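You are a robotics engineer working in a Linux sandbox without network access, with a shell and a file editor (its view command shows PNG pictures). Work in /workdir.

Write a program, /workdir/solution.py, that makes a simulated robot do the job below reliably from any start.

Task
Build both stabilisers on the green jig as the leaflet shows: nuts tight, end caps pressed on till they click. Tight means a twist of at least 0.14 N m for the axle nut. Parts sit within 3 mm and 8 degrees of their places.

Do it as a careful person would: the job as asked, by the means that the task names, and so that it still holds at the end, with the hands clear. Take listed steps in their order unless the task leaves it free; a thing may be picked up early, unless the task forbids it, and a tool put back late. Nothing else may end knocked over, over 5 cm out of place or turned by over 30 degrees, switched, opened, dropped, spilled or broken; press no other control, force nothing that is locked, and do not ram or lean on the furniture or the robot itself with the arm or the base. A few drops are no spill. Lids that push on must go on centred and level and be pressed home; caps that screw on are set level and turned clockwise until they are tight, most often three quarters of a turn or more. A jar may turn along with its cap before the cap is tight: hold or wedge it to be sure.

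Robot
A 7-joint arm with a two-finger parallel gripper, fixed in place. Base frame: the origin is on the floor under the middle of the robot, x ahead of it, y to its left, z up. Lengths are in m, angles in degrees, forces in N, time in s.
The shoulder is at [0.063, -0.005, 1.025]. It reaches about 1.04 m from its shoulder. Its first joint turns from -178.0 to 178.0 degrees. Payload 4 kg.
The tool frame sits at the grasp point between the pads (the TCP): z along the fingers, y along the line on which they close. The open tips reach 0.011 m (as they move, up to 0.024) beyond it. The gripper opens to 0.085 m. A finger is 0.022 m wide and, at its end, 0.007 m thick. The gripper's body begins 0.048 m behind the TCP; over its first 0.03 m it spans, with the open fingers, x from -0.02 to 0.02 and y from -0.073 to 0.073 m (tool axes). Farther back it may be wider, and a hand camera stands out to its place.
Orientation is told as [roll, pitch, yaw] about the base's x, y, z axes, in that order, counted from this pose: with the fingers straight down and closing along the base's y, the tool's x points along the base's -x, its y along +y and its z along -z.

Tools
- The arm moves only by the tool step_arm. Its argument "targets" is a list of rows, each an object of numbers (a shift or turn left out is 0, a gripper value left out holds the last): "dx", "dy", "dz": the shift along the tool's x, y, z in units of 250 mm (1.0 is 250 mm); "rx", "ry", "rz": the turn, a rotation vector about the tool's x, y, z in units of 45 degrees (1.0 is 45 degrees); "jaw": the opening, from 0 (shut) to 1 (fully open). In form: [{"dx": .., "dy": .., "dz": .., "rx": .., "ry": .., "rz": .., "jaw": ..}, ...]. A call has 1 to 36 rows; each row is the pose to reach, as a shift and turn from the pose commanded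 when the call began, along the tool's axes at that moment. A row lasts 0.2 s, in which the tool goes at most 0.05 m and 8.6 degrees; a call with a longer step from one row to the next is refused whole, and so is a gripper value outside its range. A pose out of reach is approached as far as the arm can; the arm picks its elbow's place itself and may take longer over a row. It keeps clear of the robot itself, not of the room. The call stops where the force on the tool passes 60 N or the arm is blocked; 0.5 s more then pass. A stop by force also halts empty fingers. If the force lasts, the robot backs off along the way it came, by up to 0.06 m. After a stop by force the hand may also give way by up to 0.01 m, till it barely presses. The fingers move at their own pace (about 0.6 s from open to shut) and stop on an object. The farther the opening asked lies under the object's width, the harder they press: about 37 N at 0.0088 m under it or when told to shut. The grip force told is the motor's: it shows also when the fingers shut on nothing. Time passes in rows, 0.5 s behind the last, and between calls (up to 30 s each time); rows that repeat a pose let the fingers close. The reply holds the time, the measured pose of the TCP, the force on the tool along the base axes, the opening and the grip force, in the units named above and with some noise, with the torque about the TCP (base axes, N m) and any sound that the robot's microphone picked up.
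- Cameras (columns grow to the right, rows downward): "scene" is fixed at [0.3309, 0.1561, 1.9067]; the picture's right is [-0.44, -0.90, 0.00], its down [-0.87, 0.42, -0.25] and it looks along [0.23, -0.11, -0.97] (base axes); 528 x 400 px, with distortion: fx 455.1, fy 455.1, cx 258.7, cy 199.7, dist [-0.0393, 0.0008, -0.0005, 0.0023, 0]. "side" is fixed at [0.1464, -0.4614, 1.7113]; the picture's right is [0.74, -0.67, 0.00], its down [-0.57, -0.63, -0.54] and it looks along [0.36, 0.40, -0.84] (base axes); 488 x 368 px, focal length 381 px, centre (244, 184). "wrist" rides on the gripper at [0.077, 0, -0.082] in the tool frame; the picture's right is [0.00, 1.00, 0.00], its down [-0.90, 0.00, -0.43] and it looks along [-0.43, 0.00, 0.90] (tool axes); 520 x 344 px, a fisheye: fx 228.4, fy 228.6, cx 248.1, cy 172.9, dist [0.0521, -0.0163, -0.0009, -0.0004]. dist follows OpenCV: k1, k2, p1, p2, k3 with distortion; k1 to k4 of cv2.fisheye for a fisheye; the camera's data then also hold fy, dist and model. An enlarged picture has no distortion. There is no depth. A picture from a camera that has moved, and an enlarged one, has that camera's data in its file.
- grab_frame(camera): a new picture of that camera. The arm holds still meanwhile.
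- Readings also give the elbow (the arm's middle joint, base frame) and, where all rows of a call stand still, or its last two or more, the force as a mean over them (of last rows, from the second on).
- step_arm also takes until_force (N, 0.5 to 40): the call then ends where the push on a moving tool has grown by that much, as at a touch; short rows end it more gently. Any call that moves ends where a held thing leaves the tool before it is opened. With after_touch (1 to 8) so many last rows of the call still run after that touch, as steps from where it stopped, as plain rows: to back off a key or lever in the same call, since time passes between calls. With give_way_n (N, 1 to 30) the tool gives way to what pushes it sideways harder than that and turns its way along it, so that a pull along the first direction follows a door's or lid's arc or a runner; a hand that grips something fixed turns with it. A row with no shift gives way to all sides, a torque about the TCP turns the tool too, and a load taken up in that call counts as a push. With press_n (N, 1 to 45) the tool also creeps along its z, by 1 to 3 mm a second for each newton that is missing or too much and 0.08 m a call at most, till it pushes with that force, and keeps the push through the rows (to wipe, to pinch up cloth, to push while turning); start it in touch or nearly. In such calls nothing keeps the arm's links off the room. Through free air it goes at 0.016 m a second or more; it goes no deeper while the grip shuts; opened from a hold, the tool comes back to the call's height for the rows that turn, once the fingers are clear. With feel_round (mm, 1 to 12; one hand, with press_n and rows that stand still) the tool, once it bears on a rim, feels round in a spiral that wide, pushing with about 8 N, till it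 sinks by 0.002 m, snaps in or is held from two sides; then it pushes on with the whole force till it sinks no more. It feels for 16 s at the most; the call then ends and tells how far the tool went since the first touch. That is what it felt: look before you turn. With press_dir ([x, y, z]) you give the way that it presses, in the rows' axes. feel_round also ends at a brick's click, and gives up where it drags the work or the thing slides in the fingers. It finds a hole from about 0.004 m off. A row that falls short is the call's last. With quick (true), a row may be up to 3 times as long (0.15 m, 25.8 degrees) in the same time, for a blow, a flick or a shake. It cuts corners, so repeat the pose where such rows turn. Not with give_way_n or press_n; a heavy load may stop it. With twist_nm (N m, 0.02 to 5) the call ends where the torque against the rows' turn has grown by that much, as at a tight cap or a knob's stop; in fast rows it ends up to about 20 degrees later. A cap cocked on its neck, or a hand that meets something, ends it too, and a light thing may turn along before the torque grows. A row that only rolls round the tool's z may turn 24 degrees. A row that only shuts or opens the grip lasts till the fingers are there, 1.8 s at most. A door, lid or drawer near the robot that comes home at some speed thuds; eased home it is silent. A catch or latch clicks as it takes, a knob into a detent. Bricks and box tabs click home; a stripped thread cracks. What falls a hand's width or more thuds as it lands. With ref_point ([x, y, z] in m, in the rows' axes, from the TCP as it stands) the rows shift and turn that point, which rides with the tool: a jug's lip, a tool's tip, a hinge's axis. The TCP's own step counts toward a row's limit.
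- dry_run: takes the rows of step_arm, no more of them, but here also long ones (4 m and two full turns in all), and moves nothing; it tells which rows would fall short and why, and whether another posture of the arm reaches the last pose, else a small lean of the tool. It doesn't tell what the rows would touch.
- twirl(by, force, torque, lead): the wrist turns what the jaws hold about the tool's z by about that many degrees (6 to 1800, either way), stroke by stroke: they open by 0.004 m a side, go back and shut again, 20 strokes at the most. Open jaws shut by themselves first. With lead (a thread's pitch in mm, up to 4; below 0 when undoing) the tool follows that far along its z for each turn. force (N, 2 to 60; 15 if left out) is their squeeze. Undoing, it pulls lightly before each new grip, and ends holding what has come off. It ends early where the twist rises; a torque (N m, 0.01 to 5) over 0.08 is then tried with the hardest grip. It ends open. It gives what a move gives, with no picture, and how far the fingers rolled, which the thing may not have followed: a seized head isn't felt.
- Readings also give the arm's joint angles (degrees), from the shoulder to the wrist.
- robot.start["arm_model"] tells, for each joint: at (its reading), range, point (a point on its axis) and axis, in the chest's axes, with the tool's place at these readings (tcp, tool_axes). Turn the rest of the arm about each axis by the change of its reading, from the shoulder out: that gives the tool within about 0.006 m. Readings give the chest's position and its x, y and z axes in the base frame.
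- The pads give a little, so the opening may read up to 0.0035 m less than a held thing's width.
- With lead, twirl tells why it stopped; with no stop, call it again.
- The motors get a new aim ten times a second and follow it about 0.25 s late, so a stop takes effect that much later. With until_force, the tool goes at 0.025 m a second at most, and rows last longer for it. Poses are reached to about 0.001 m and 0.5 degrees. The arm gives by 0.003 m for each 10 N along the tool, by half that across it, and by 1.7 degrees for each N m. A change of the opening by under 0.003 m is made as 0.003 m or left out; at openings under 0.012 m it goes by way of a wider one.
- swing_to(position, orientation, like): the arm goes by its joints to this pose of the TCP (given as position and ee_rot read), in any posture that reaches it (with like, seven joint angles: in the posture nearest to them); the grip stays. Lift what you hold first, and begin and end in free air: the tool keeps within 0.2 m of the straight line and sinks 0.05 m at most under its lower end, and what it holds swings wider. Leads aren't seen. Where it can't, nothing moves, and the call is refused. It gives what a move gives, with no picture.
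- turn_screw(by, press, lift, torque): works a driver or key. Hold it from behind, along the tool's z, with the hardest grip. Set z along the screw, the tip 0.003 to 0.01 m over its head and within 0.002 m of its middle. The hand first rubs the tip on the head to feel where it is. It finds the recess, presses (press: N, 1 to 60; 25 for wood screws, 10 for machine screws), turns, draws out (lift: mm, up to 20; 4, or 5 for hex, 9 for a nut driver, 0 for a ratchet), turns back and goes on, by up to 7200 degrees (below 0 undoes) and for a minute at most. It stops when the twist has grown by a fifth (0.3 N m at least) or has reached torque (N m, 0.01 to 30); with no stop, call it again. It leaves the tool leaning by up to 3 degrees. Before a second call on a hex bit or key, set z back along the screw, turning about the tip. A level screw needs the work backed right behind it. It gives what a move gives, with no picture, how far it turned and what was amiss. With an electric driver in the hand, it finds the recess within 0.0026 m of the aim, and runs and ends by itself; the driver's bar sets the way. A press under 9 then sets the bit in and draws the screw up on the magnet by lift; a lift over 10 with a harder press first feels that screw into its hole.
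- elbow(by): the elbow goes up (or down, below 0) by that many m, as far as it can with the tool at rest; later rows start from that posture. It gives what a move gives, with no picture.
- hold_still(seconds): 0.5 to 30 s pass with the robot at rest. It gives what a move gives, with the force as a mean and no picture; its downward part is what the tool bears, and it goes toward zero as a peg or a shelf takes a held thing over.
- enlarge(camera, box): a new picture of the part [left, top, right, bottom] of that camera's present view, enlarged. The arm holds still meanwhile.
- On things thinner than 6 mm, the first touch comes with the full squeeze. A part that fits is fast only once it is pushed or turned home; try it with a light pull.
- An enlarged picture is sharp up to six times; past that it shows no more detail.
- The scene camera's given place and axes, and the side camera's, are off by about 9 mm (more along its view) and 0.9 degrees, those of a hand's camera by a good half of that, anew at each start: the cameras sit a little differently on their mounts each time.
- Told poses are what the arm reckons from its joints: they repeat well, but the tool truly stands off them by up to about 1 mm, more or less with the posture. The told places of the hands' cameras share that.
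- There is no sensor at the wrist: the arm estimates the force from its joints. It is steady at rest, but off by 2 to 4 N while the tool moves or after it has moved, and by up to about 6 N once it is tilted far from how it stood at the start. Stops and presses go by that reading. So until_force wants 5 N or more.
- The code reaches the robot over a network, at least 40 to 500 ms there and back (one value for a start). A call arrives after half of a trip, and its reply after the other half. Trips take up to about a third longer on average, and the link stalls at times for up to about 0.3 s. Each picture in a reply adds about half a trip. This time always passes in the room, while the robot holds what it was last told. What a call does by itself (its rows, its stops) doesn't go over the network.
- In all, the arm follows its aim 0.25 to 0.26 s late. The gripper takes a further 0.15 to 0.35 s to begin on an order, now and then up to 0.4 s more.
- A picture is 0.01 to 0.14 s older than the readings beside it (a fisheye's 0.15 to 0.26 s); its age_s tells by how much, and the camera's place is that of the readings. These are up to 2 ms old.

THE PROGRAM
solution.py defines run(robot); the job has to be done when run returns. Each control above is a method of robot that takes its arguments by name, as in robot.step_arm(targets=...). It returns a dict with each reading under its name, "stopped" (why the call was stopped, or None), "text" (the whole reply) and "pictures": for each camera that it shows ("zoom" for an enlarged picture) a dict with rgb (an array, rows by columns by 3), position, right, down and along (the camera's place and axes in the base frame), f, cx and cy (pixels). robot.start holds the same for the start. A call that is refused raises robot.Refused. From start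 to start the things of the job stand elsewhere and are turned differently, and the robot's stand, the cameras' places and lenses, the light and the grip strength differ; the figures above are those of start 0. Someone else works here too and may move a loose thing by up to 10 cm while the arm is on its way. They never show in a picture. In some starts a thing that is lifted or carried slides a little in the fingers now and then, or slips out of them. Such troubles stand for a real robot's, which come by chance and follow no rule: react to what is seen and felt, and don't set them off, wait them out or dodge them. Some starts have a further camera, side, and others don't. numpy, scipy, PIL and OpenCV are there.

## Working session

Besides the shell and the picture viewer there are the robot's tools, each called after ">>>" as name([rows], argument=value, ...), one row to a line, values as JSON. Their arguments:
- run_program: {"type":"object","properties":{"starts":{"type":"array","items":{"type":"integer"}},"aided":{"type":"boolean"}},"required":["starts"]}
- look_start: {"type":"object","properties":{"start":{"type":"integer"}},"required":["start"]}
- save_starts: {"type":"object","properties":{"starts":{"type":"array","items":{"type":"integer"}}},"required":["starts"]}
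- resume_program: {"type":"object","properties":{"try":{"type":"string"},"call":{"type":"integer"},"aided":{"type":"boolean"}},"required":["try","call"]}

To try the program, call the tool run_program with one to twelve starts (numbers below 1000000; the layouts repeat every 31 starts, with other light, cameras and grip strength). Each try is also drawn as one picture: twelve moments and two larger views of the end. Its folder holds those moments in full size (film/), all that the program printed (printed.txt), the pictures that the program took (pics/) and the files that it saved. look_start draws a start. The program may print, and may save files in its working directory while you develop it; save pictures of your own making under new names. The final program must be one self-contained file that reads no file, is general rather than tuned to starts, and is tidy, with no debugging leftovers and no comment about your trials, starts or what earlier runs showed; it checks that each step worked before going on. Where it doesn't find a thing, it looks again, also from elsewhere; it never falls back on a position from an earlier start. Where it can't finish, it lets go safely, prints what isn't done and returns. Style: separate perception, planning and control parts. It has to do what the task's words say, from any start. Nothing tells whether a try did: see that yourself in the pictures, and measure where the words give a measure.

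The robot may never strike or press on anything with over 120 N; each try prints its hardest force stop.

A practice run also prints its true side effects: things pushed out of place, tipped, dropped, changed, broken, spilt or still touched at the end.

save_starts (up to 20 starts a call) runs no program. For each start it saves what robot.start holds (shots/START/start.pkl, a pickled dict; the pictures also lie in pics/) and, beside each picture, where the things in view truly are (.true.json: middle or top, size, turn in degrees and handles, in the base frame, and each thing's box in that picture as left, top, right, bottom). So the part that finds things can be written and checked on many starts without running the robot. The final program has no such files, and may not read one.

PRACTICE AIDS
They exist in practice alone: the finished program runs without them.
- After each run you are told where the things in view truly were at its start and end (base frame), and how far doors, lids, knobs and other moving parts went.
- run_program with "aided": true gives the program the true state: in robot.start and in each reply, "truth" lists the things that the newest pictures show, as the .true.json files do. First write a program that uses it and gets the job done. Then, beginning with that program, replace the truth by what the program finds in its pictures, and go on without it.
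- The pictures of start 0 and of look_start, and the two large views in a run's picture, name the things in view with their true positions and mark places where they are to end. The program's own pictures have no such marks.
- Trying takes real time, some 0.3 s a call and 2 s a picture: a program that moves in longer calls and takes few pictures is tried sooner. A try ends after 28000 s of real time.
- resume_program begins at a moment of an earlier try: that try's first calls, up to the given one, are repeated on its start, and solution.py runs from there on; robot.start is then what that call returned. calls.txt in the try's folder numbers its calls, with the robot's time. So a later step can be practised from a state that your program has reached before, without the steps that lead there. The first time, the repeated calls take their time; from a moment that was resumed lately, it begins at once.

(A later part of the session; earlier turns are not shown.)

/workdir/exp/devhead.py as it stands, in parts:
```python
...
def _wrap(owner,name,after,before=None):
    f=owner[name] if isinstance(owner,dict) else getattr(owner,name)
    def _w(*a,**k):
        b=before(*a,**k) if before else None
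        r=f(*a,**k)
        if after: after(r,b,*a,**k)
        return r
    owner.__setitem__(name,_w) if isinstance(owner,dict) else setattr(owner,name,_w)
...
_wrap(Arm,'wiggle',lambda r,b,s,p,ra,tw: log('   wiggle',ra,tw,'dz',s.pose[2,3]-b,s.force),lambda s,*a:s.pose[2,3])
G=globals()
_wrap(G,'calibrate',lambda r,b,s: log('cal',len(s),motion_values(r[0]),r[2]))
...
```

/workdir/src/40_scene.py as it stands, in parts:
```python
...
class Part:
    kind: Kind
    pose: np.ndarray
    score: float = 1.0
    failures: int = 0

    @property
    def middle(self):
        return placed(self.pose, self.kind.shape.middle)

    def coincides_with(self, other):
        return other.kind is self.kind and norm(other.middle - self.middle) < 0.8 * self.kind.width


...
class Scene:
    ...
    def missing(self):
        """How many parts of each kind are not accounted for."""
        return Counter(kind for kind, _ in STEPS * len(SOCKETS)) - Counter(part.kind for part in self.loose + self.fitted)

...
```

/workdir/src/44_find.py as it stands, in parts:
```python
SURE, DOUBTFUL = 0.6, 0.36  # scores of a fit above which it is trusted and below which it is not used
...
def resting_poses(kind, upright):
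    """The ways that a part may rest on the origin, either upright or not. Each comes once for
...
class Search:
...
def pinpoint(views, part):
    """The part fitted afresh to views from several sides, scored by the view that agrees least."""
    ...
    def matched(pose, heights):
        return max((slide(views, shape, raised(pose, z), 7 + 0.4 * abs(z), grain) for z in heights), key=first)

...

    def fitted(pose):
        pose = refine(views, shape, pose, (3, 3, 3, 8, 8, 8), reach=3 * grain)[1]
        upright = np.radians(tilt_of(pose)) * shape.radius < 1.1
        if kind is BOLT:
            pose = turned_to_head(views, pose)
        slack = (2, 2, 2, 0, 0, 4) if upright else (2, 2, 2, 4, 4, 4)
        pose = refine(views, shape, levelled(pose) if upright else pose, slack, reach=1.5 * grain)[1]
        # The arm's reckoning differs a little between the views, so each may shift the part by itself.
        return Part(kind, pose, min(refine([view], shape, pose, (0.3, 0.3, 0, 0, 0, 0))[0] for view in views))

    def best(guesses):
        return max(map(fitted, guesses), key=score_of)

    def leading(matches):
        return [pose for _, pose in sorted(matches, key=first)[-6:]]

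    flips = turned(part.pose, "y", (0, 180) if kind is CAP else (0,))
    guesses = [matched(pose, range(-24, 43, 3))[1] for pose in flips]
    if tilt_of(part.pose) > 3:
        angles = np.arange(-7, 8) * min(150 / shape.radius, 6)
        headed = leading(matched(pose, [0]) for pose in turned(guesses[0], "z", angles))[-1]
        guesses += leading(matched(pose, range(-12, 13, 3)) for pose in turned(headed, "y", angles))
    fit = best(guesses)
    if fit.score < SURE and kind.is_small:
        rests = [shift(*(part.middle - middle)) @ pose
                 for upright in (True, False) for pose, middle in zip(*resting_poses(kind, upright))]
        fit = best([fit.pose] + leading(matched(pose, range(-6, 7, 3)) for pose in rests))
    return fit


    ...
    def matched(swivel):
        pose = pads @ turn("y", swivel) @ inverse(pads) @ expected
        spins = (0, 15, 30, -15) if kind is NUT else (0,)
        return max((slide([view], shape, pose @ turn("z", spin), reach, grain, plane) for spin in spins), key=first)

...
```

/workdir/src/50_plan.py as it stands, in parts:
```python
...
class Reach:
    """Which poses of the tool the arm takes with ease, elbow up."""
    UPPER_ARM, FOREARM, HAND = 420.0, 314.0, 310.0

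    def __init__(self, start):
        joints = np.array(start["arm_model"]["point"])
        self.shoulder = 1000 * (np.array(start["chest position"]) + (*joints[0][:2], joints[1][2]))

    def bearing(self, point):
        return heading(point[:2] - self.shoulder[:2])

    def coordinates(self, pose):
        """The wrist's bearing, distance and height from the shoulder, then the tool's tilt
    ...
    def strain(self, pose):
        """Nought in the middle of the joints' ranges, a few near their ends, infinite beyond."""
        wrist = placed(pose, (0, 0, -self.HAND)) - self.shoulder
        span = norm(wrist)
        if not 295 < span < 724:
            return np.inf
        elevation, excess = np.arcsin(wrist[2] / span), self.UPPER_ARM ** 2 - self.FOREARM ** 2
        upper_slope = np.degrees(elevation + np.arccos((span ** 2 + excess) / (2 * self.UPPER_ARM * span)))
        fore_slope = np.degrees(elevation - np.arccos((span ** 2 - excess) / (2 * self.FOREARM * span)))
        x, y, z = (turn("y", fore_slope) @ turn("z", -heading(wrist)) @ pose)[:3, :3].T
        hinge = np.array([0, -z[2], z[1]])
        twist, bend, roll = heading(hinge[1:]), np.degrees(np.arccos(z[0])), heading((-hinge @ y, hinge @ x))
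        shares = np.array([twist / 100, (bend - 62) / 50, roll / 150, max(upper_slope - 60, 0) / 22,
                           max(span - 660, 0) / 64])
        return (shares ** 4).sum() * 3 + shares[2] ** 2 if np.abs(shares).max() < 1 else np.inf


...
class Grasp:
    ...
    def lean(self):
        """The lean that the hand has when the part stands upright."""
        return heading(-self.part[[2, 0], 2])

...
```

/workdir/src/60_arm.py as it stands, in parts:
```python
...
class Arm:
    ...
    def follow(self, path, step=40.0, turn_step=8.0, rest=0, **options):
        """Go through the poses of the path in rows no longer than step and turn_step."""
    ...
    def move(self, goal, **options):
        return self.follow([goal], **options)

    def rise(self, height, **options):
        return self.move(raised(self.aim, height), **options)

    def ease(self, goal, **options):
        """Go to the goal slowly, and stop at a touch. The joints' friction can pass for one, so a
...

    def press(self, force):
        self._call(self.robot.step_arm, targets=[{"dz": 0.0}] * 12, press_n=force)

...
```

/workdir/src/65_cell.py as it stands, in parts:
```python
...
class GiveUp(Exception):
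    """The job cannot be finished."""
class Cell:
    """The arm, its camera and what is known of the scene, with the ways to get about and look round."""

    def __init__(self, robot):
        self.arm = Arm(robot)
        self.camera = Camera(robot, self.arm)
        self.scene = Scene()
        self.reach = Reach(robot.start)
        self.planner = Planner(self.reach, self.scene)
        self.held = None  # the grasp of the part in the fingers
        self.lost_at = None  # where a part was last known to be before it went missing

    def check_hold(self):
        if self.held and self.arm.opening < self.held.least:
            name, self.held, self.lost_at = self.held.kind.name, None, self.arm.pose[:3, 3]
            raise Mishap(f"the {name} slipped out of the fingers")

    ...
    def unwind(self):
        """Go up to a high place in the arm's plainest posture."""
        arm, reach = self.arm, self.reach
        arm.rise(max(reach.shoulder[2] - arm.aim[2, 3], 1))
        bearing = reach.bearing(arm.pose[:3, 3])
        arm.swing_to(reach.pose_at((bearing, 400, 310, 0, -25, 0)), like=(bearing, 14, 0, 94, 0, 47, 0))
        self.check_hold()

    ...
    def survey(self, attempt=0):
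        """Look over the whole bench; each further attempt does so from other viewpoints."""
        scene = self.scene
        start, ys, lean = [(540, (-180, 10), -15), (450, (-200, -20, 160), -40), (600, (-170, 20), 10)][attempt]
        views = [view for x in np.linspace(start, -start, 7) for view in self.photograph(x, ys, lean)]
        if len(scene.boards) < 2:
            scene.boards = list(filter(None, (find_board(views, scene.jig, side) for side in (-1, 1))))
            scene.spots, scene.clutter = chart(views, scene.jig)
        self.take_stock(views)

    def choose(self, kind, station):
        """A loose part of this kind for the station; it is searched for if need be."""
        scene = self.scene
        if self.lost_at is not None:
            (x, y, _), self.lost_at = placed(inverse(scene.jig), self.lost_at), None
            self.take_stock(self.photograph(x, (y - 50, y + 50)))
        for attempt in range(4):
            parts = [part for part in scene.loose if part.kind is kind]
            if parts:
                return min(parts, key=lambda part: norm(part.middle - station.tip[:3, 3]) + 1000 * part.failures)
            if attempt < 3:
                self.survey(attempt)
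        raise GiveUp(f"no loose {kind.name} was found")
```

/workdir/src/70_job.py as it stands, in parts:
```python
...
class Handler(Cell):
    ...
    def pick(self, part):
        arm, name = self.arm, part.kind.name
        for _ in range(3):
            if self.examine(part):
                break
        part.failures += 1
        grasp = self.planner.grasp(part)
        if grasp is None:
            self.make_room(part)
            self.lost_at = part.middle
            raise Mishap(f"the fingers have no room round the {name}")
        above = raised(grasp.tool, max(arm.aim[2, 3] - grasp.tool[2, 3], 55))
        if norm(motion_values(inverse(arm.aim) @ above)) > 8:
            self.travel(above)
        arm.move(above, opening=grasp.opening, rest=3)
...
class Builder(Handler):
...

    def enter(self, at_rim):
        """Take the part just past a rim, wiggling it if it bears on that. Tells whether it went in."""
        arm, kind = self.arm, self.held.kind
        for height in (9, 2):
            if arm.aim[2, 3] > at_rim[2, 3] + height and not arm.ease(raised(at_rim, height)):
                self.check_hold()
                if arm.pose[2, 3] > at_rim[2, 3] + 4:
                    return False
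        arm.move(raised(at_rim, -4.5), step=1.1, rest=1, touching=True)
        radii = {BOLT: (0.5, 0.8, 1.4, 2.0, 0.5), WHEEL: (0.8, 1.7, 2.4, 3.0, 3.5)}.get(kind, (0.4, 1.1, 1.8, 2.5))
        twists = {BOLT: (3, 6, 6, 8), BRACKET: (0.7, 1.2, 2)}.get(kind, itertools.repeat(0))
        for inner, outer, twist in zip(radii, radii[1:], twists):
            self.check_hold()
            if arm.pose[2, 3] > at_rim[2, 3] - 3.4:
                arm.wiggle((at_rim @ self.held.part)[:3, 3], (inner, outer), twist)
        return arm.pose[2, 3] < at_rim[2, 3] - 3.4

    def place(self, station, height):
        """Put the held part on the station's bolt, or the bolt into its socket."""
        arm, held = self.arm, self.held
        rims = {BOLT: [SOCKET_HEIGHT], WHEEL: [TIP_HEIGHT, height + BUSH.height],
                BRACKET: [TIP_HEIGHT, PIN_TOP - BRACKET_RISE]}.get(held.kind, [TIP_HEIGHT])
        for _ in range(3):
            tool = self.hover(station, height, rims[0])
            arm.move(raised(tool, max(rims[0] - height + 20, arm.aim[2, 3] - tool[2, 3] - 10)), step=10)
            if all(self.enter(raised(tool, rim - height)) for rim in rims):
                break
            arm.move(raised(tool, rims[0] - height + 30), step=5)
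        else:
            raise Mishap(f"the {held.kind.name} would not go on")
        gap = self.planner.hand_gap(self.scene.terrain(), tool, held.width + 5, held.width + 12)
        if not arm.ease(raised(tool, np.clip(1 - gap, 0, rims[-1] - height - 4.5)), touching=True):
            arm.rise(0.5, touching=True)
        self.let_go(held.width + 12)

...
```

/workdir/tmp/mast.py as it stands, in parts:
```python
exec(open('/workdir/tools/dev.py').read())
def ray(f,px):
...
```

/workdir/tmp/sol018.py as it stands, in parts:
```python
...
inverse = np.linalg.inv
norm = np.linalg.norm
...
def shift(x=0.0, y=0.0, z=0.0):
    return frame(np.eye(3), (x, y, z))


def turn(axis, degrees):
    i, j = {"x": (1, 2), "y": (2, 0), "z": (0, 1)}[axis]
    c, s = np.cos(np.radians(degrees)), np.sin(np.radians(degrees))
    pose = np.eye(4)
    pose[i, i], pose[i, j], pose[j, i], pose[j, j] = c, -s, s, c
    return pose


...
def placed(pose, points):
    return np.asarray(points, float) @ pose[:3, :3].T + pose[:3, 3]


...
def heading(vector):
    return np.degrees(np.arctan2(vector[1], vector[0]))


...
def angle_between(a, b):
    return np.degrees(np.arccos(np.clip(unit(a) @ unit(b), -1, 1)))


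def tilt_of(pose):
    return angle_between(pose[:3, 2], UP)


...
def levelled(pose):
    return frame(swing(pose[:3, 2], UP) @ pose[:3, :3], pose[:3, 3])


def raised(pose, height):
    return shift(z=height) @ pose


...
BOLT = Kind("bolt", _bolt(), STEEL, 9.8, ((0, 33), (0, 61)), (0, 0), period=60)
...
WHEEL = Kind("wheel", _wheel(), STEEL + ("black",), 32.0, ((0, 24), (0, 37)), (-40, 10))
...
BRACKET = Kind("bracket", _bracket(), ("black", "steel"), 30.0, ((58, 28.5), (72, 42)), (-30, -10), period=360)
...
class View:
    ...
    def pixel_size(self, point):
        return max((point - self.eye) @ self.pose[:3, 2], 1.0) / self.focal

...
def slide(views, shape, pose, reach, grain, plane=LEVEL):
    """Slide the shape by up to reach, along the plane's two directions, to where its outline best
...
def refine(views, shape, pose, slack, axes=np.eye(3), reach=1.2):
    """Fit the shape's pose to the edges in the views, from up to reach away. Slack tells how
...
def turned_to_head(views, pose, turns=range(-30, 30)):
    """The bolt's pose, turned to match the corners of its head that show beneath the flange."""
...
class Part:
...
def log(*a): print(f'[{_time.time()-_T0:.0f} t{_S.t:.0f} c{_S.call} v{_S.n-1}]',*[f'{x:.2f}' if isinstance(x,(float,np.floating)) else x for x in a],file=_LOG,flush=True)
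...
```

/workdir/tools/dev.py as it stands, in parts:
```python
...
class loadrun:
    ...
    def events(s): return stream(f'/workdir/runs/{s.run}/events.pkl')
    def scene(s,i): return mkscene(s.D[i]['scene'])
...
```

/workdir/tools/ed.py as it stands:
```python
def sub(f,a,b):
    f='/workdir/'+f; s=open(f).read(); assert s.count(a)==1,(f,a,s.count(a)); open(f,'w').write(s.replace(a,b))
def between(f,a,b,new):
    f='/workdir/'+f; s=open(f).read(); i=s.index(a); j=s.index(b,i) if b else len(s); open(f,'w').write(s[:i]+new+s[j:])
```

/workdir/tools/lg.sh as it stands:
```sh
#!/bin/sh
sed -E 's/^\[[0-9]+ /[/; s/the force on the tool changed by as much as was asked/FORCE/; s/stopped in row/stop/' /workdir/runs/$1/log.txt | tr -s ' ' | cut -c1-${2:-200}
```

```bash
cd /workdir && r=$(ls -d runs/* | tail -1); echo $r; tools/lg.sh $(basename $r) 120 | sed -E 's/^\[[^]]*\]//'
```

```text
runs/020_start50
 held wheel 0.76 [-0.8 -0.3 0. 0.2 -0.3 0.1]
 enter True [-0.2 0.5 -4.3] [ 2. -0.3 -1. ]
 peck -1.50 -1.50 [-1.3 -1.1 1.3] [-0.2 -0.6 1. ] [ 0.1 -1.9 6.7]
 peck -1.00 -1.50 [-1.2 -1.1 1.1] [-0.3 -0.2 0.6] [ 0.1 -1.3 6.1]
 peck -0.50 -1.50 [-0.6 -1.1 1.1] [-0.3 -0.6 -2.9] [ 0.5 -0.8 1. ]
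 peck 0.00 -1.50 [ 0.4 -1.1 1.2] [0.4 0.2 0.8] [-1.6 -2.1 6.2]
 peck 0.50 -1.50 [ 1.1 -1.3 1.5] [ 1.3 -0.5 0.8] [ 0.3 -3.9 7.3]
 peck 1.00 -1.50 [ 1. -0.9 1.2] [ 1.1 -0.2 0.9] [-0.3 -2.7 7.9]
 peck 1.50 -1.50 [ 1.5 -0.8 1. ] [ 2. -0.3 0.7] [-0.7 -2.3 8.3]
 peck -1.50 -1.00 [-1. 0.3 1.4] [-0.7 0.2 0.8] [-0.6 -1.1 6.9]
 peck -1.00 -1.00 [-0.7 -0. 1.6] [-0.4 0.5 0.6] [-1.6 -1.8 7. ]
 peck -0.50 -1.00 [-0.9 -0.2 1.2] [-0.3 -0. -3.8] [ 1.7 -0.5 -0.8]
 peck 0.00 -1.00 [ 0.6 -0. 1.3] [ 0.4 0.2 -3.5] [-0.1 -1.3 1.2]
 peck 0.50 -1.00 [1.5 0.2 1.4] [1. 0.5 0.9] [ 0.9 -3. 7. ]
 peck 1.00 -1.00 [1.6 0.5 1.2] [1.9 0.8 0.8] [ 0.8 -2.7 6.9]
 peck 1.50 -1.00 [1.2 0.6 1.2] [1.5 1.1 0.9] [-0.4 -3. 6.5]
 peck -1.50 -0.50 [-1.1 1. 1. ] [-0.6 1.5 0.7] [ 1. -3.3 6.3]
 peck -1.00 -0.50 [-0.4 1.2 0.6] [0. 1.4 0.5] [ 0.4 -1.7 7.6]
 peck -0.50 -0.50 [-0.2 1.4 1.1] [ 0.2 1.4 -3.8] [-1.2 1.1 1.1]
 peck 0.00 -0.50 [-0.2 1.6 1.2] [0. 1.9 0.7] [-1.1 -2.6 8. ]
 peck 0.50 -0.50 [1. 1.3 0.8] [1. 1.7 0.8] [-0.1 -3.4 8.3]
 peck 1.00 -0.50 [0.7 1.8 1.1] [0.9 2.2 1. ] [-1.1 -2. 8.2]
 peck 1.50 -0.50 [2.1 1.3 0.7] [2.1 1.8 0.7] [-1.6 -3.2 8.8]
 peck -1.50 0.00 [-1.2 2.3 0.9] [-0.9 2.7 0.7] [-0.4 -2.4 8. ]
 peck -1.00 0.00 [-0.8 2. 1. ] [-0.5 2.5 0.8] [-0.4 -3.7 7.9]
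 peck -0.50 0.00 [0.3 2.5 0.6] [0.3 2.8 0.5] [-0.5 -3.7 8. ]
 peck 0.00 0.00 [-0.1 2.2 0.7] [0.1 2.6 0.7] [-0.7 -3.1 8.5]
 peck 0.50 0.00 [1.1 2.5 0.8] [1.1 2.9 0.7] [ 0.8 -3.4 7.9]
 peck 1.00 0.00 [0.8 2.6 0.8] [0.9 2.9 0.8] [-0.4 -2.8 7.6]
 peck 1.50 0.00 [1.8 3. 1.1] [1.7 3.4 0.9] [-0.6 -3.8 9.2]
 peck -1.50 0.50 [-0.6 3. 0.9] [-0.8 3.5 0.8] [-0.5 -3.4 7.8]
 peck -1.00 0.50 [-0.8 3.3 0.7] [-0.3 3.5 0.6] [-0.9 -4. 7.6]
 peck -0.50 0.50 [-0.5 3.5 0.9] [-0.3 3.8 0.9] [-1.1 -3.6 9.2]
 peck 0.00 0.50 [-0.4 3.3 0.7] [-0.3 3.5 0.6] [-1.2 -3.5 9.5]
 peck 0.50 0.50 [1.1 3.6 0.9] [0.9 3.9 0.9] [-0.6 -4.2 8.6]
 peck 1.00 0.50 [1.5 3.8 0.9] [1.4 4.1 0.8] [-0.6 -4.1 8.4]
 peck 1.50 0.50 [1.3 3.7 0.9] [1.4 4. 0.8] [-1.2 -4.1 9.5]
 peck -1.50 1.00 [-0.1 4.4 0.8] [-0.6 4.5 0.8] [-1.3 -3.2 7.9]
 peck -1.00 1.00 [-0.4 4. 1. ] [-0.3 4.2 0.9] [-1.4 -3.1 9.8]
 peck -0.50 1.00 [-0.2 4.2 1. ] [-0. 4.5 0.9] [-0.5 -3.9 9.9]
 peck 0.00 1.00 [0. 4.4 1. ] [0.1 4.5 1. ] [ 0.2 -3.9 9.6]
 peck 0.50 1.00 [1. 4.4 1.1] [0.9 4.4 1. ] [-1. -4.4 10.2]
 peck 1.00 1.00 [1.5 4.3 1.2] [1.3 4.6 1. ] [-1.5 -5.2 9.3]
 peck 1.50 1.00 [1.6 4.5 1.2] [1.2 4.6 1. ] [-1.9 -4.5 9.4]
 peck -1.50 1.50 [-0.3 5.2 1.1] [-0.5 5.4 1. ] [ 0.8 -3.5 9.2]
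 peck -1.00 1.50 [-0.9 5.4 1. ] [-0.8 5.5 0.9] [ 0.7 -3.3 9.3]
 peck -0.50 1.50 [0.1 5.6 1.1] [0.1 5.7 1.1] [-0.1 -3.3 9.1]
 peck 0.00 1.50 [0.1 5.7 1.2] [0.2 5.7 1.1] [-0.3 -3.7 11. ]
 peck 0.50 1.50 [0.8 5.4 1.1] [0.5 5.5 0.9] [ 0.1 -3.3 10.9]
 peck 1.00 1.50 [1.2 5.3 1.1] [0.9 5.4 0.9] [ 0.1 -3.8 10.6]
 peck 1.50 1.50 [2. 6.4 1.3] [1.3 6.1 1. ] [-0.7 -3.4 12.1]
```

```bash
cd /workdir && python - <<'E'
import glob,re
for f in sorted(glob.glob('runs/018_*/log.txt')):
    D={'left':[], 'right':[]}; k=''
    for l in open(f):
        l=re.sub(r' +',' ',l.split(']',1)[1].strip())
        if l.startswith('FIT'): k,s=l.split()[1:]; n=0
        if k=='bush' and l.startswith(('tip','onbolt')): D[s].append(l.replace('onbolt ',''))
        if k=='wheel':
            if l.startswith('picked'): D[s].append('lean'+l.split()[2][:3])
            if l.startswith('wiggle'): D[s].append('W')
            if l.startswith('enter') and n<2: n+=1; D[s].append(l[6:].split(']')[0]+']')
    for s in D: print(f[-10:-8],s[0],' '.join(D[s][1:]))
E
```

```text
33 l tip 0.46 [-0.3 -0.3] bush 0.71 [-0.6 -0.7 0.5 -1. 0.5 0. ] lean-20 True [-0.1 0.1 -4.3] True [-0.4 0.3 -4.4]
33 r tip 0.45 [-0.6 0.1] bush 0.81 [ 0.3 0.6 0.1 0. 0. -0. ] lean-0. True [ 0. 0.2 -4.2] True [-0.3 -0.4 -4.8]
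34 l tip 0.49 [-0. 0.2] bush 0.80 [-0.1 -0.6 0.4 -0.2 0.1 -0. ] lean-5. True [ 0.1 0.3 -4.3] W W W W False [1.8 0.4 0.3]
34 r tip 0.48 [-0. 0.] bush 0.80 [-0.4 -0.1 0.5 -0.1 0. -0. ] lean-0. True [-0.5 0. -3.9] True [ 0.3 0.3 -4.4]
35 l tip 0.44 [-0.3 -0.3] bush 0.79 [ 0. -0.1 1.2 -0.2 0. -0. ] lean-14 True [ 0. -0.2 -4.6] True [ 0.4 0.1 -4.7]
35 r tip 0.48 [-0.6 -0.4] bush 0.80 [-0.1 0.5 1.5 -0.1 0.3 -0. ] lean0.0 True [-0.1 0.3 -4.6] True [-0. -0.4 -4.2]
39 l tip 0.50 [ 0.2 -0.2] bush 0.81 [ 0.6 -0. 1.4 -0.2 0.1 -0. ] lean-20 True [-0. 0.4 -5.1] True [-0.3 -0.6 -5.2]
39 r tip 0.48 [-0.1 0.4] bush 0.81 [ 0.4 0. 2.2 -0.2 0.2 0. ] lean-0. True [-0.4 -0.1 -4.2] W W W W True [ 0.3 0.4 -4.6]
40 l tip 0.50 [-0.2 -0.3] bush 0.80 [ 0.1 -0.5 0. -0.2 0.2 -0. ] lean0.0 True [-0.2 -0.5 -4.4] True [-0.6 0.6 -5. ]
40 r tip 0.47 [-0. -0.5] bush 0.75 [ 0.5 0. 1.3 -0.1 0.1 0. ] lean0.0 True [ 0.3 -0.5 -4.5] True [ 0.2 -0. -4.8]
42 l tip 0.49 [0.1 0.3] bush 0.79 [ 0. -0.8 1. -0.4 0.1 -0. ] lean-24 True [-0.1 -0.1 -4.2] W W W W False [1.7 1.3 0.8]
42 r tip 0.47 [0.1 0.4] bush 0.78 [ 0.5 -0. 1.3 -0.3 0.2 0. ] lean-0. True [ 0.1 0.3 -4.5] W True [-0.1 0.2 -4.6]
43 l tip 0.49 [-0.5 -0.5] bush 0.77 [-0.2 0.9 3.1 -0.3 0.1 -0.1] lean0.3 True [ 0.1 0.1 -3.9] True [ 0.1 0.5 -4.1]
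43 r tip 0.48 [-0.3 -0.8] bush 0.76 [-0.6 -0.7 0.9 -0.1 0.1 -0. ] lean-0. True [-0.2 0.1 -4.7] True [ 0.2 0.1 -4.9]
44 l tip 0.48 [-0.4 -0.5] bush 0.85 [ 0.5 1.1 2.2 -0.1 -0. -0. ] lean-19 True [-0.1 -0.1 -4.5] W W W W True [ 0.6 0.6 -4.6]
44 r tip 0.47 [-0.9 -0.8] bush 0.81 [ 0.5 0.1 1.6 -0. -0.1 0. ] lean0.0 True [ 0.6 -0.1 -4. ] True [ 0.5 -0.2 -4. ]
47 l tip 0.50 [0.2 0.2] bush 0.78 [-0.3 -0.4 -0.3 -0.1 -0. -0. ] lean-29 True [ 0.1 -0.2 -4.7] True [ 0.4 -0.1 -4.1]
47 r tip 0.50 [-0.1 -0.2] bush 0.77 [ 0.3 0.4 3.4 -0.4 0.3 0. ] lean-0. True [-0.5 0.1 -5. ] True [-0.2 0.1 -4.6]
48 l tip 0.47 [0. 0.4] bush 0.82 [ 0.3 -0.6 -0.3 -0.2 0. -0. ] lean-19 True [ 0.2 0.2 -3.9] True [ 0.5 -0.2 -4. ]
48 r tip 0.48 [-0.7 0.1] bush 0.76 [ 0.3 0. 2.4 -0.2 0.4 0. ] lean-0. True [-0.5 0.1 -5.1] True [ 0.5 -0.1 -3.9]
50 l tip 0.48 [-0.2 0.4] bush 0.79 [ 0.2 -0.1 1. -0.2 -0.1 -0. ] lean-24 True [ 0.2 -0. -3.6] W W W W False [1.6 0.7 0.6] W W W W W W W W
50 r tip 0.47 [0.4 0.2] bush 0.80 [ 1. 0.5 1.5 -0.2 0.1 0. ] lean0.0 True [-0.1 0.3 -4.5] True [-0.1 -0.5 -4.5]
77 l tip 0.48 [-1. -0.8] bush 0.74 [-0. -0.1 1.9 -0.1 -0.1 0. ] lean-24 True [ 0.3 0.2 -4.7] True [-0.4 -0.4 -4.5]
77 r tip 0.48 [-1. -0.1] bush 0.71 [ 0.2 0.6 0.5 0.1 -0.3 0. ] lean-0. lean0.2 True [-0.1 -0. -4.7] W W True [ 0.4 -0. -4.2]
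```

```bash
cd /workdir && cat > tmp/e.py <<'E'
exec(open('/workdir/tools/ed.py').read())
# kit side
sub('src/40_scene.py','''    failures: int = 0\n''','')
sub('src/70_job.py','''        part.failures += 1\n''','')
between('src/65_cell.py','''        for attempt in range(4):''',None,'''        for attempt in range(len(self.SURVEYS)):
            if scene.missing()[kind]:
                self.survey(attempt)
        parts = [part for part in scene.loose if part.kind is kind]
        if not parts:
            raise GiveUp(f"no loose {kind.name} was found")
        kit = placed(scene.jig, placed(inverse(scene.jig), station.socket[:3, 3]) * (4, 1, 1))
        return min(parts, key=lambda part: norm(part.middle - kit))
''')
sub('src/65_cell.py','''"""A loose part of this kind for the station; it is searched for if need be."""''','''"""A loose part of this kind from the station's side of the jig; it is searched for if need be."""''')
sub('src/65_cell.py','''        start, ys, lean = [(540, (-180, 10), -15), (450, (-200, -20, 160), -40), (600, (-170, 20), 10)][attempt]
''','''        start, ys, lean = self.SURVEYS[attempt]
''')
sub('src/65_cell.py','''get about and look round."""
''','''get about and look round."""
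    # For each survey: how far it goes to each side, its rows in the jig's frame, and the hand's lean.
    SURVEYS = [(540, (-180, 10), -15), (450, (-200, -20, 160), -40), (600, (-170, 20), 10)]
''')
# mast
sub('src/65_cell.py','''        arm.rise(max(reach.shoulder[2] - arm.aim[2, 3], 1))
        bearing = reach.bearing(arm.pose[:3, 3])
''','''        arm.rise(max(reach.shoulder[2] - 30 - arm.aim[2, 3], 1))
        bearing = min(reach.bearing(arm.pose[:3, 3]), reach.MAST_BEARING - 25)
''')
sub('src/50_plan.py','''    UPPER_ARM, FOREARM, HAND = 420.0, 314.0, 310.0
''','''    UPPER_ARM, FOREARM, HAND = 420.0, 314.0, 310.0
    MAST_BEARING = 90.0  # farther to the left, the arm nears the camera mast on its own stand
''')
sub('src/50_plan.py','''        return (shares ** 4).sum() * 3 + shares[2] ** 2 if np.abs(shares).max() < 1 else np.inf
''','''        if np.abs(shares).max() >= 1:
            return np.inf
        return 3 * (shares ** 4).sum() + shares[2] ** 2 + (max(heading(wrist) - self.MAST_BEARING, 0) / 4) ** 2
''')
# dabs
sub('src/60_arm.py','''    def press(self, force):''','''    def dab(self, goal, lift):
        """Lift off, go over the goal and lower the tool onto it."""
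        self.follow([raised(self.aim, lift), raised(goal, lift)], step=3)
        self.move(goal, step=1.1, rest=1, touching=True)

    def press(self, force):''')
between('src/70_job.py','''    def enter(self, at_rim):''','''    def place(self''','''    def searches(self, at_rim, past):
        """Ever wider moves by which the held part may find its way past a rim that it bears on."""
        arm, kind = self.arm, self.held.kind
        if kind is WHEEL:  # wiggles would drag the loose bush along
            offsets = [placed(turn("z", 137.5 * count), (0.4 * np.sqrt(count), 0, 0)) for count in range(2, 16)]
            return [functools.partial(arm.dab, shift(*offset) @ past, 6.5) for offset in offsets]
        radii = (0.5, 0.8, 1.4, 2.0, 0.5) if kind is BOLT else (0.4, 1.1, 1.8, 2.5)
        twists = {BOLT: (3, 6, 6, 8), BRACKET: (0.7, 1.2, 2)}.get(kind, itertools.repeat(0))
        return [functools.partial(arm.wiggle, (at_rim @ self.held.part)[:3, 3], pair, twist)
                for pair, twist in zip(itertools.pairwise(radii), twists)]

    def enter(self, at_rim):
        """Take the part just past a rim. Tells whether it went in."""
        arm, past = self.arm, raised(at_rim, -4.5)

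        def is_in():
            self.check_hold()
            return arm.pose[2, 3] < past[2, 3] + 1.1

        for height in (9, 2):
            if arm.aim[2, 3] > at_rim[2, 3] + height and not arm.ease(raised(at_rim, height)):
                self.check_hold()
                if arm.pose[2, 3] > at_rim[2, 3] + 4:
                    return False
        arm.move(past, step=1.1, rest=1, touching=True)
        for search in self.searches(at_rim, past):
            if not is_in():
                search()
        return is_in()

''')
sub('exp/devhead.py','''G=globals()''','''_wrap(Arm,'dab',lambda r,b,s,g,l: log('   wiggle dab','dz',s.pose[2,3]-b,s.force),lambda s,*a:s.pose[2,3])
G=globals()''')
E
python tmp/e.py && ./build.sh && tools/lg.sh 018_start77 150 | awk '/FIT bolt left/,/FIT bolt right/' | grep -v head | head -50; python tools/ev.py 'pinpoint bolt' 0.8 4 018_start77:24:40
```

```text
[t64 c56 v23] FIT bolt left
[t102 c62 v25] pinpoint bolt 0.54/t57@-414,8 z -14.06 [-0.4 -0.5 2.8]
[t102 c62 v25] found 2 views 1 bolt 0.43/t58@-414,8
[t102 c62 v25] pinpoint bolt 0.53/t57@-414,8 z -14.06 [-0. 0.3 2.3]
[t125 c67 v25] picked lean -74.92 [-42.3 0. 32.1] op 9.60 23.10 [ 87.7 67.8 11.6 35. -4.8 61.1 -20.5]
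[t132 c70 v26] held bolt 0.59 [-1.8 -0.2 1.6 -0.1 -0.7 -0.4]
[t137 c73 v27] let go at [ 11.9 -203. -11.3] tilt 88.63 [-0.7 -0.2 2. ]
[t140 c75 v27] set down bolt 1.00/t90@0,-160
[t148 c81 v29] pinpoint bolt 0.39/t100@-6,-160 z -10.90 [-5.5 4.1 -8.6]
[t148 c81 v29] found 2 views 1 bolt 0.51/t95@-7,-160
[t148 c81 v29] pinpoint bolt 0.38/t99@-6,-160 z -10.91 [-0.1 -0.4 -4. ]
[t176 c87 v29] picked lean -95.08 [-43.5 0. 19. ] op 9.60 22.90 [59.2 42.1 9. 95.8 -7.8 47.2 9.8]
[t180 c90 v30] held bolt 0.45 [-0.9 -0.4 -0.3 -0. 3.3 -0.2]
[t186 c93 v31] let go at [ 11. -202.8 -10.8] tilt 89.94 [-1.7 0. 0.5]
[t189 c95 v31] set down bolt 1.00/t90@0,-160
[t197 c101 v33] pinpoint bolt 0.40/t96@-1,-158 z -11.62 [-0.2 1.9 -6.1]
[t197 c101 v33] found 2 views 1 bolt 0.51/t95@-1,-158
[t197 c101 v33] pinpoint bolt 0.40/t96@-1,-158 z -11.63 [ 0.1 -0. -2.5]
[t222 c106 v33] picked lean -70.24 [-41. 0. 39.1] op 9.60 23.00 [58.1 57.9 7.9 66.1 -3.3 82.7 9. ]
[t225 c109 v34] held bolt 0.63 [-2. -0.1 -0.2 -0.2 1.5 -0.5]
[t230 c112 v35] let go at [ -18.6 -199.9 -10.6] tilt 90.72 [-0.8 1.1 -0.3]
[t233 c114 v35] set down bolt 1.00/t90@0,-160
[t242 c120 v37] pinpoint bolt 0.52/t94@0,-157 z -8.97 [ 2.5 1.5 -1. ]
[t242 c120 v37] found 2 views 1 bolt 0.52/t95@0,-157
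[t242 c120 v37] pinpoint bolt 0.52/t94@0,-157 z -8.96 [0.2 0.6 1.4]
[t265 c125 v37] picked lean -65.17 [-42.7 0. 40.6] op 9.60 22.60 [ 50.2 58. 12.3 67.4 -20.2 83.7 -13.1]
[t272 c128 v38] held bolt 0.62 [-0.7 -0.4 1.6 -0.1 -0.7 -0.3]
[t277 c131 v39] let go at [ -57.6 -158.9 -20.9] tilt 3.75 [-0.4 -0.6 3.8]
[t280 c133 v39] set down bolt 1.00@-59,-160
[t280 c133 v39] MISHAP the bolt could not be stood upright
[t280 c133 v39] FIT bolt left
[t291 c139 v41] pinpoint bolt 0.68@-57,-158 z -20.67 [ 2.6 -0.5 0.8]
[t300 c144 v41] picked lean 0.10 [-0.3 -0. 57.9] op 9.60 23.00 [62.6 37.5 5. 97. -4.3 45.7 1.1]
[t303 c147 v42] held bolt 0.52 [-0.8 -0.4 1.1 -0.2 0.8 -0. ]
[t303 c148 v43] socket 0.75 [-0.5 0.1]
[t315 c153 v43] wiggle (0.5, 0.8) 3 dz -2.10 [-0.1 -0.4 -1.4]
[t315 c153 v43] enter True [ 0.1 -0. -3.9] [-0.1 -0.4 -1.4]
[t315 c154 v43] let go at [-72.1 -48.6 1.3] tilt 0.16 [ 0.6 -0.6 -0.5]
[t320 c159 v44] tip 0.52 [-0.7 -0. ]
[t320 c159 v44] onbolt bolt 0.73 [ 0.3 0.2 -0.1 0.2 -0.3 0.1]
[t320 c159 v44] FIT bolt right
```

View /workdir/tmp/a.png

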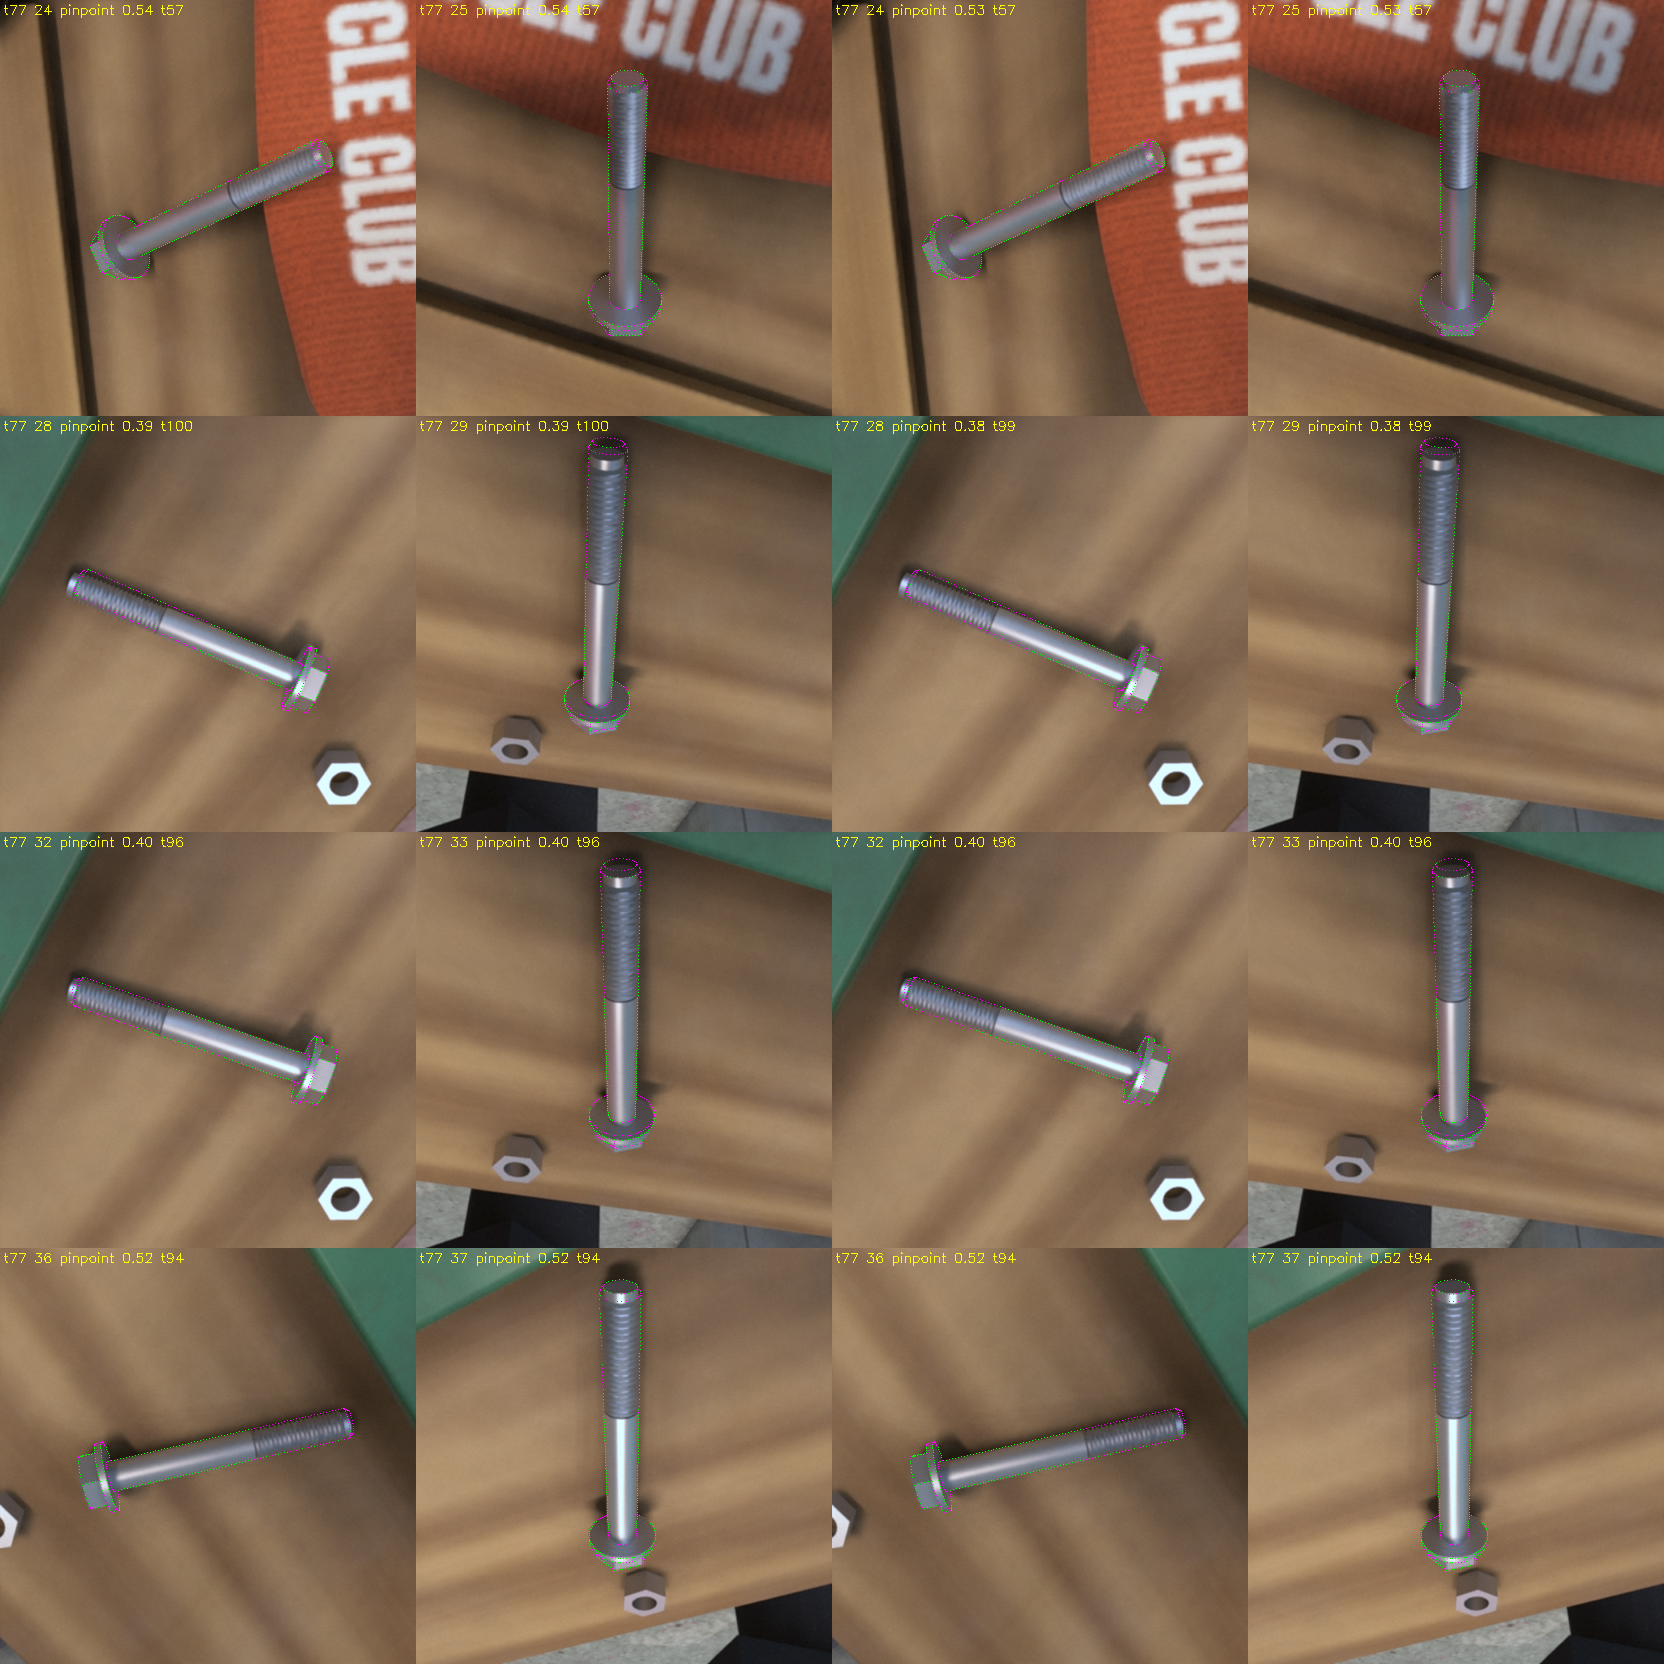

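```bash
cd /workdir && cat > tmp/b77.py <<'E'
exec(open('/workdir/tools/dev.py').read())
R=loadrun('018_start77')
E=[e for e in R.events() if e['what']=='pinpoint' and e['kind']=='bolt' and e['views'][0] in(28,32,36)]
shape=BOLT.shape; grain=.5+shape.radius/80
for e in E[1::2]:
    V=[R[i] for i in e['views']]; sc=R.scene(e['views'][0])
    def rep(n,p):
        print(n,'tilt',round(tilt_of(p),1),'ends',placed(p,[(0,0,7),(0,0,86)])[:,2]-sc.bench,[round(refine([v],shape,p,(.3,.3,0,0,0,0))[0],2) for v in V],'slide',round(slide(V,shape,p,.5,grain)[0],3),round(slide(V,shape,p,.5,.5)[0],3))
    p=e['guess']; rep('guess',p); rep('old',e['pose'])
    for r in (3,2,1.5):
        q=refine(V,shape,p,(3,3,3,8,8,8),reach=r*grain)[1]; q=turned_to_head(V,q); q=refine(V,shape,q,(2,2,2,4,4,4),reach=1.5*grain)[1]; rep(f'r{r}',q)
    print(V[0].pixel_size(p[:3,3]),V[1].pixel_size(p[:3,3]),angle_between(V[0].eye-p[:3,3],V[1].eye-p[:3,3]))
E
python tmp/b77.py
```

```text
guess tilt 94.8 ends [11.    4.38] [np.float64(0.53), np.float64(0.59)] slide 0.453 0.456
old tilt 99.4 ends [ 9.95 -2.89] [np.float64(0.39), np.float64(0.38)] slide 0.492 0.504
r3 tilt 95.7 ends [9.28 1.45] [np.float64(0.54), np.float64(0.37)] slide 0.459 0.508
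r2 tilt 94.2 ends [8.4  2.55] [np.float64(0.24), np.float64(0.43)] slide 0.446 0.468
r1.5 tilt 96.5 ends [9.77 0.79] [np.float64(0.27), np.float64(0.58)] slide 0.45 0.477
0.2705778374520973 0.2906340559267264 36.333875962054485
guess tilt 94.9 ends [11.29  4.61] [np.float64(0.51), np.float64(0.59)] slide 0.459 0.477
old tilt 96.2 ends [9.62 1.15] [np.float64(0.5), np.float64(0.4)] slide 0.47 0.516
r3 tilt 96.1 ends [9.62 1.17] [np.float64(0.5), np.float64(0.4)] slide 0.47 0.516
r2 tilt 94.8 ends [9.24 2.62] [np.float64(0.52), np.float64(0.33)] slide 0.458 0.496
r1.5 tilt 96.6 ends [10.03  0.98] [np.float64(0.31), np.float64(0.59)] slide 0.465 0.491
0.26543658997432734 0.2908178373073684 36.87945945345213
guess tilt 94.8 ends [11.71  5.14] [np.float64(0.56), np.float64(0.57)] slide 0.485 0.504
old tilt 93.9 ends [12.56  7.15] [np.float64(0.52), np.float64(0.54)] slide 0.507 0.547
r3 tilt 93.9 ends [12.58  7.17] [np.float64(0.52), np.float64(0.54)] slide 0.508 0.547
r2 tilt 93.9 ends [12.58  7.19] [np.float64(0.52), np.float64(0.54)] slide 0.508 0.548
r1.5 tilt 93.9 ends [12.58  7.19] [np.float64(0.52), np.float64(0.54)] slide 0.508 0.548
0.26300841052416485 0.28769807101004985 39.05010016344739
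```

```bash
cd /workdir && cat > tmp/e.py <<'E'
exec(open('/workdir/tools/ed.py').read())
between('src/44_find.py','''    def fitted(pose):
        pose = refine(views, shape, pose, (3, 3, 3, 8, 8, 8)''','''    def best(guesses):''','''    def polished(pose, slack):
        pose = refine(views, shape, turned_to_head(views, pose) if kind is BOLT else pose, slack, reach=1.5 * grain)[1]
        # The arm's reckoning differs a little between the views, so each may shift the part by itself.
        return Part(kind, pose, min(refine([view], shape, pose, (0.3, 0.3, 0, 0, 0, 0))[0] for view in views))

    def fitted(pose):
        pose = refine(views, shape, pose, (3, 3, 3, 8, 8, 8), reach=3 * grain)[1]
        if np.radians(tilt_of(pose)) * shape.radius < 1.1:
            return polished(levelled(pose), (2, 2, 2, 0, 0, 4))
        return polished(pose, (2, 2, 2, 4, 4, 4))

''')
sub('src/44_find.py','''    fit = best(guesses)
    if fit.score < SURE and kind.is_small:
        rests = [shift(*(part.middle - middle)) @ pose
                 for upright in (True, False) for pose, middle in zip(*resting_poses(kind, upright))]
        fit = best([fit.pose] + leading(matched(pose, range(-6, 7, 3)) for pose in rests))
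    return fit
''','''    fits = [best(guesses)]
    if fits[0].score < SURE:
        fits.append(polished(part.pose, (2, 2, 0, 0, 0, 4)))
        if kind.is_small:
            rests = [shift(*(part.middle - middle)) @ pose
                     for upright in (True, False) for pose, middle in zip(*resting_poses(kind, upright))]
            fits.append(best([fits[0].pose] + leading(matched(pose, range(-6, 7, 3)) for pose in rests)))
    return max(fits, key=score_of)
''')
E
python tmp/e.py; cat >> tmp/b77.py <<'E'
    rep('new',pinpoint(V,Part(BOLT,p)).pose)
E
python tmp/b77.py | grep new; cat exp/short.py; grep -h -B1 "slipped" runs/01[2-8]_*/log.txt | grep said | cut -c1-90; grep -h -A3 "slipped" runs/01[78]_*/log.txt | grep "found\|MISHAP" | cut -c1-150
```

```text
new tilt 94.8 ends [11.    4.38] [np.float64(0.54), np.float64(0.61)] slide 0.461 0.477
new tilt 94.9 ends [11.29  4.61] [np.float64(0.52), np.float64(0.61)] slide 0.473 0.492
new tilt 94.8 ends [11.71  5.14] [np.float64(0.55), np.float64(0.54)] slide 0.492 0.504
def _skip(self,nut,station,seat): pass
Builder.tighten=_skip
_fit=Builder.fit
def _fit2(self,kind,height,station):
    if kind is not CAP: return _fit(self,kind,height,station)
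    log('FIT cap (fetch only)'); self.fetch(kind,station); self.set_down(); self.scene.fitted.append(self.scene.loose.pop())
Builder.fit=_fit2
[369 t297 c167 v43]    said: stopped in row 4: the held thing left the tool; the commanded
[911 t813 c481 v95]    said: stopped in row 4: the held thing left the tool; the commanded
[708 t570 c364 v74]    said: stopped in row 4: the held thing left the tool; the commanded
[645 t526 c250 v71]    said: stopped in row 1: the held thing left the tool; the commanded
[419 t123 c68 v25]    said: stopped in row 16: the held thing left the tool; the commanded
[1037 t457 c263 v57]    said: heard: thud | stopped in row 15: the held thing left the too
[616 t277 c165 v42]    said: stopped in row 8: the held thing left the tool; the commanded
[1151 t681 c335 v71]    said: stopped in row 4: the held thing left the tool; the commande
[2054 t918 c463 v87]    said: stopped in row 9: the held thing left the tool; the commande
[774 t366 c194 v47]    said: stopped in row 4: the held thing left the tool; the commanded
[1094 t612 c338 v71]    said: stopped in row 4: the held thing left the tool; the commande
[3027 t1256 c508 v93]    said: stopped in row 4: the held thing left the tool; the command
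[1119 t619 c318 v66]    said: stopped in row 4: the held thing left the tool; the commande
[939 t461 c228 v49]    said: stopped in row 4: the held thing left the tool; the commanded
[1222 t537 c289 v67]    said: stopped in row 4: the held thing left the tool; the commande
[3666 t1468 c659 v124]    said: stopped in row 4: the held thing left the tool; the comman
[419 t123 c68 v25] MISHAP the bolt slipped out of the fingers
[1037 t457 c263 v57] MISHAP the spacer slipped out of the fingers
[1048 t460 c267 v59] found 2 views 2 spacer 0.75@21,-164 nut 0.64@85,-210
[616 t277 c165 v42] MISHAP the wheel slipped out of the fingers
[1151 t681 c335 v71] MISHAP the bracket slipped out of the fingers
[2054 t918 c463 v87] MISHAP the nut slipped out of the fingers
[774 t366 c194 v47] MISHAP the wheel slipped out of the fingers
[799 t370 c198 v49] found 2 views 1 wheel 0.83/t8@525,-135
[1094 t612 c338 v71] MISHAP the bracket slipped out of the fingers
[3027 t1256 c508 v93] MISHAP the cap slipped out of the fingers
[3032 t1260 c511 v94] MISHAP the cap is not on the jig
[1119 t619 c318 v66] MISHAP the bracket slipped out of the fingers
[1127 t622 c322 v68] found 2 views 3 bracket 0.85@-199,-109 washer 0.95@-294,-121 nut 0.63@-132,-203
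[939 t461 c228 v49] MISHAP the wheel slipped out of the fingers
[956 t464 c232 v51] found 2 views 2 wheel 0.85@438,-106 nut 0.68@370,-227
[1222 t537 c289 v67] MISHAP the wheel slipped out of the fingers
[3666 t1468 c659 v124] MISHAP the cap slipped out of the fingers
[3671 t1471 c662 v125] MISHAP the cap is not on the jig
```

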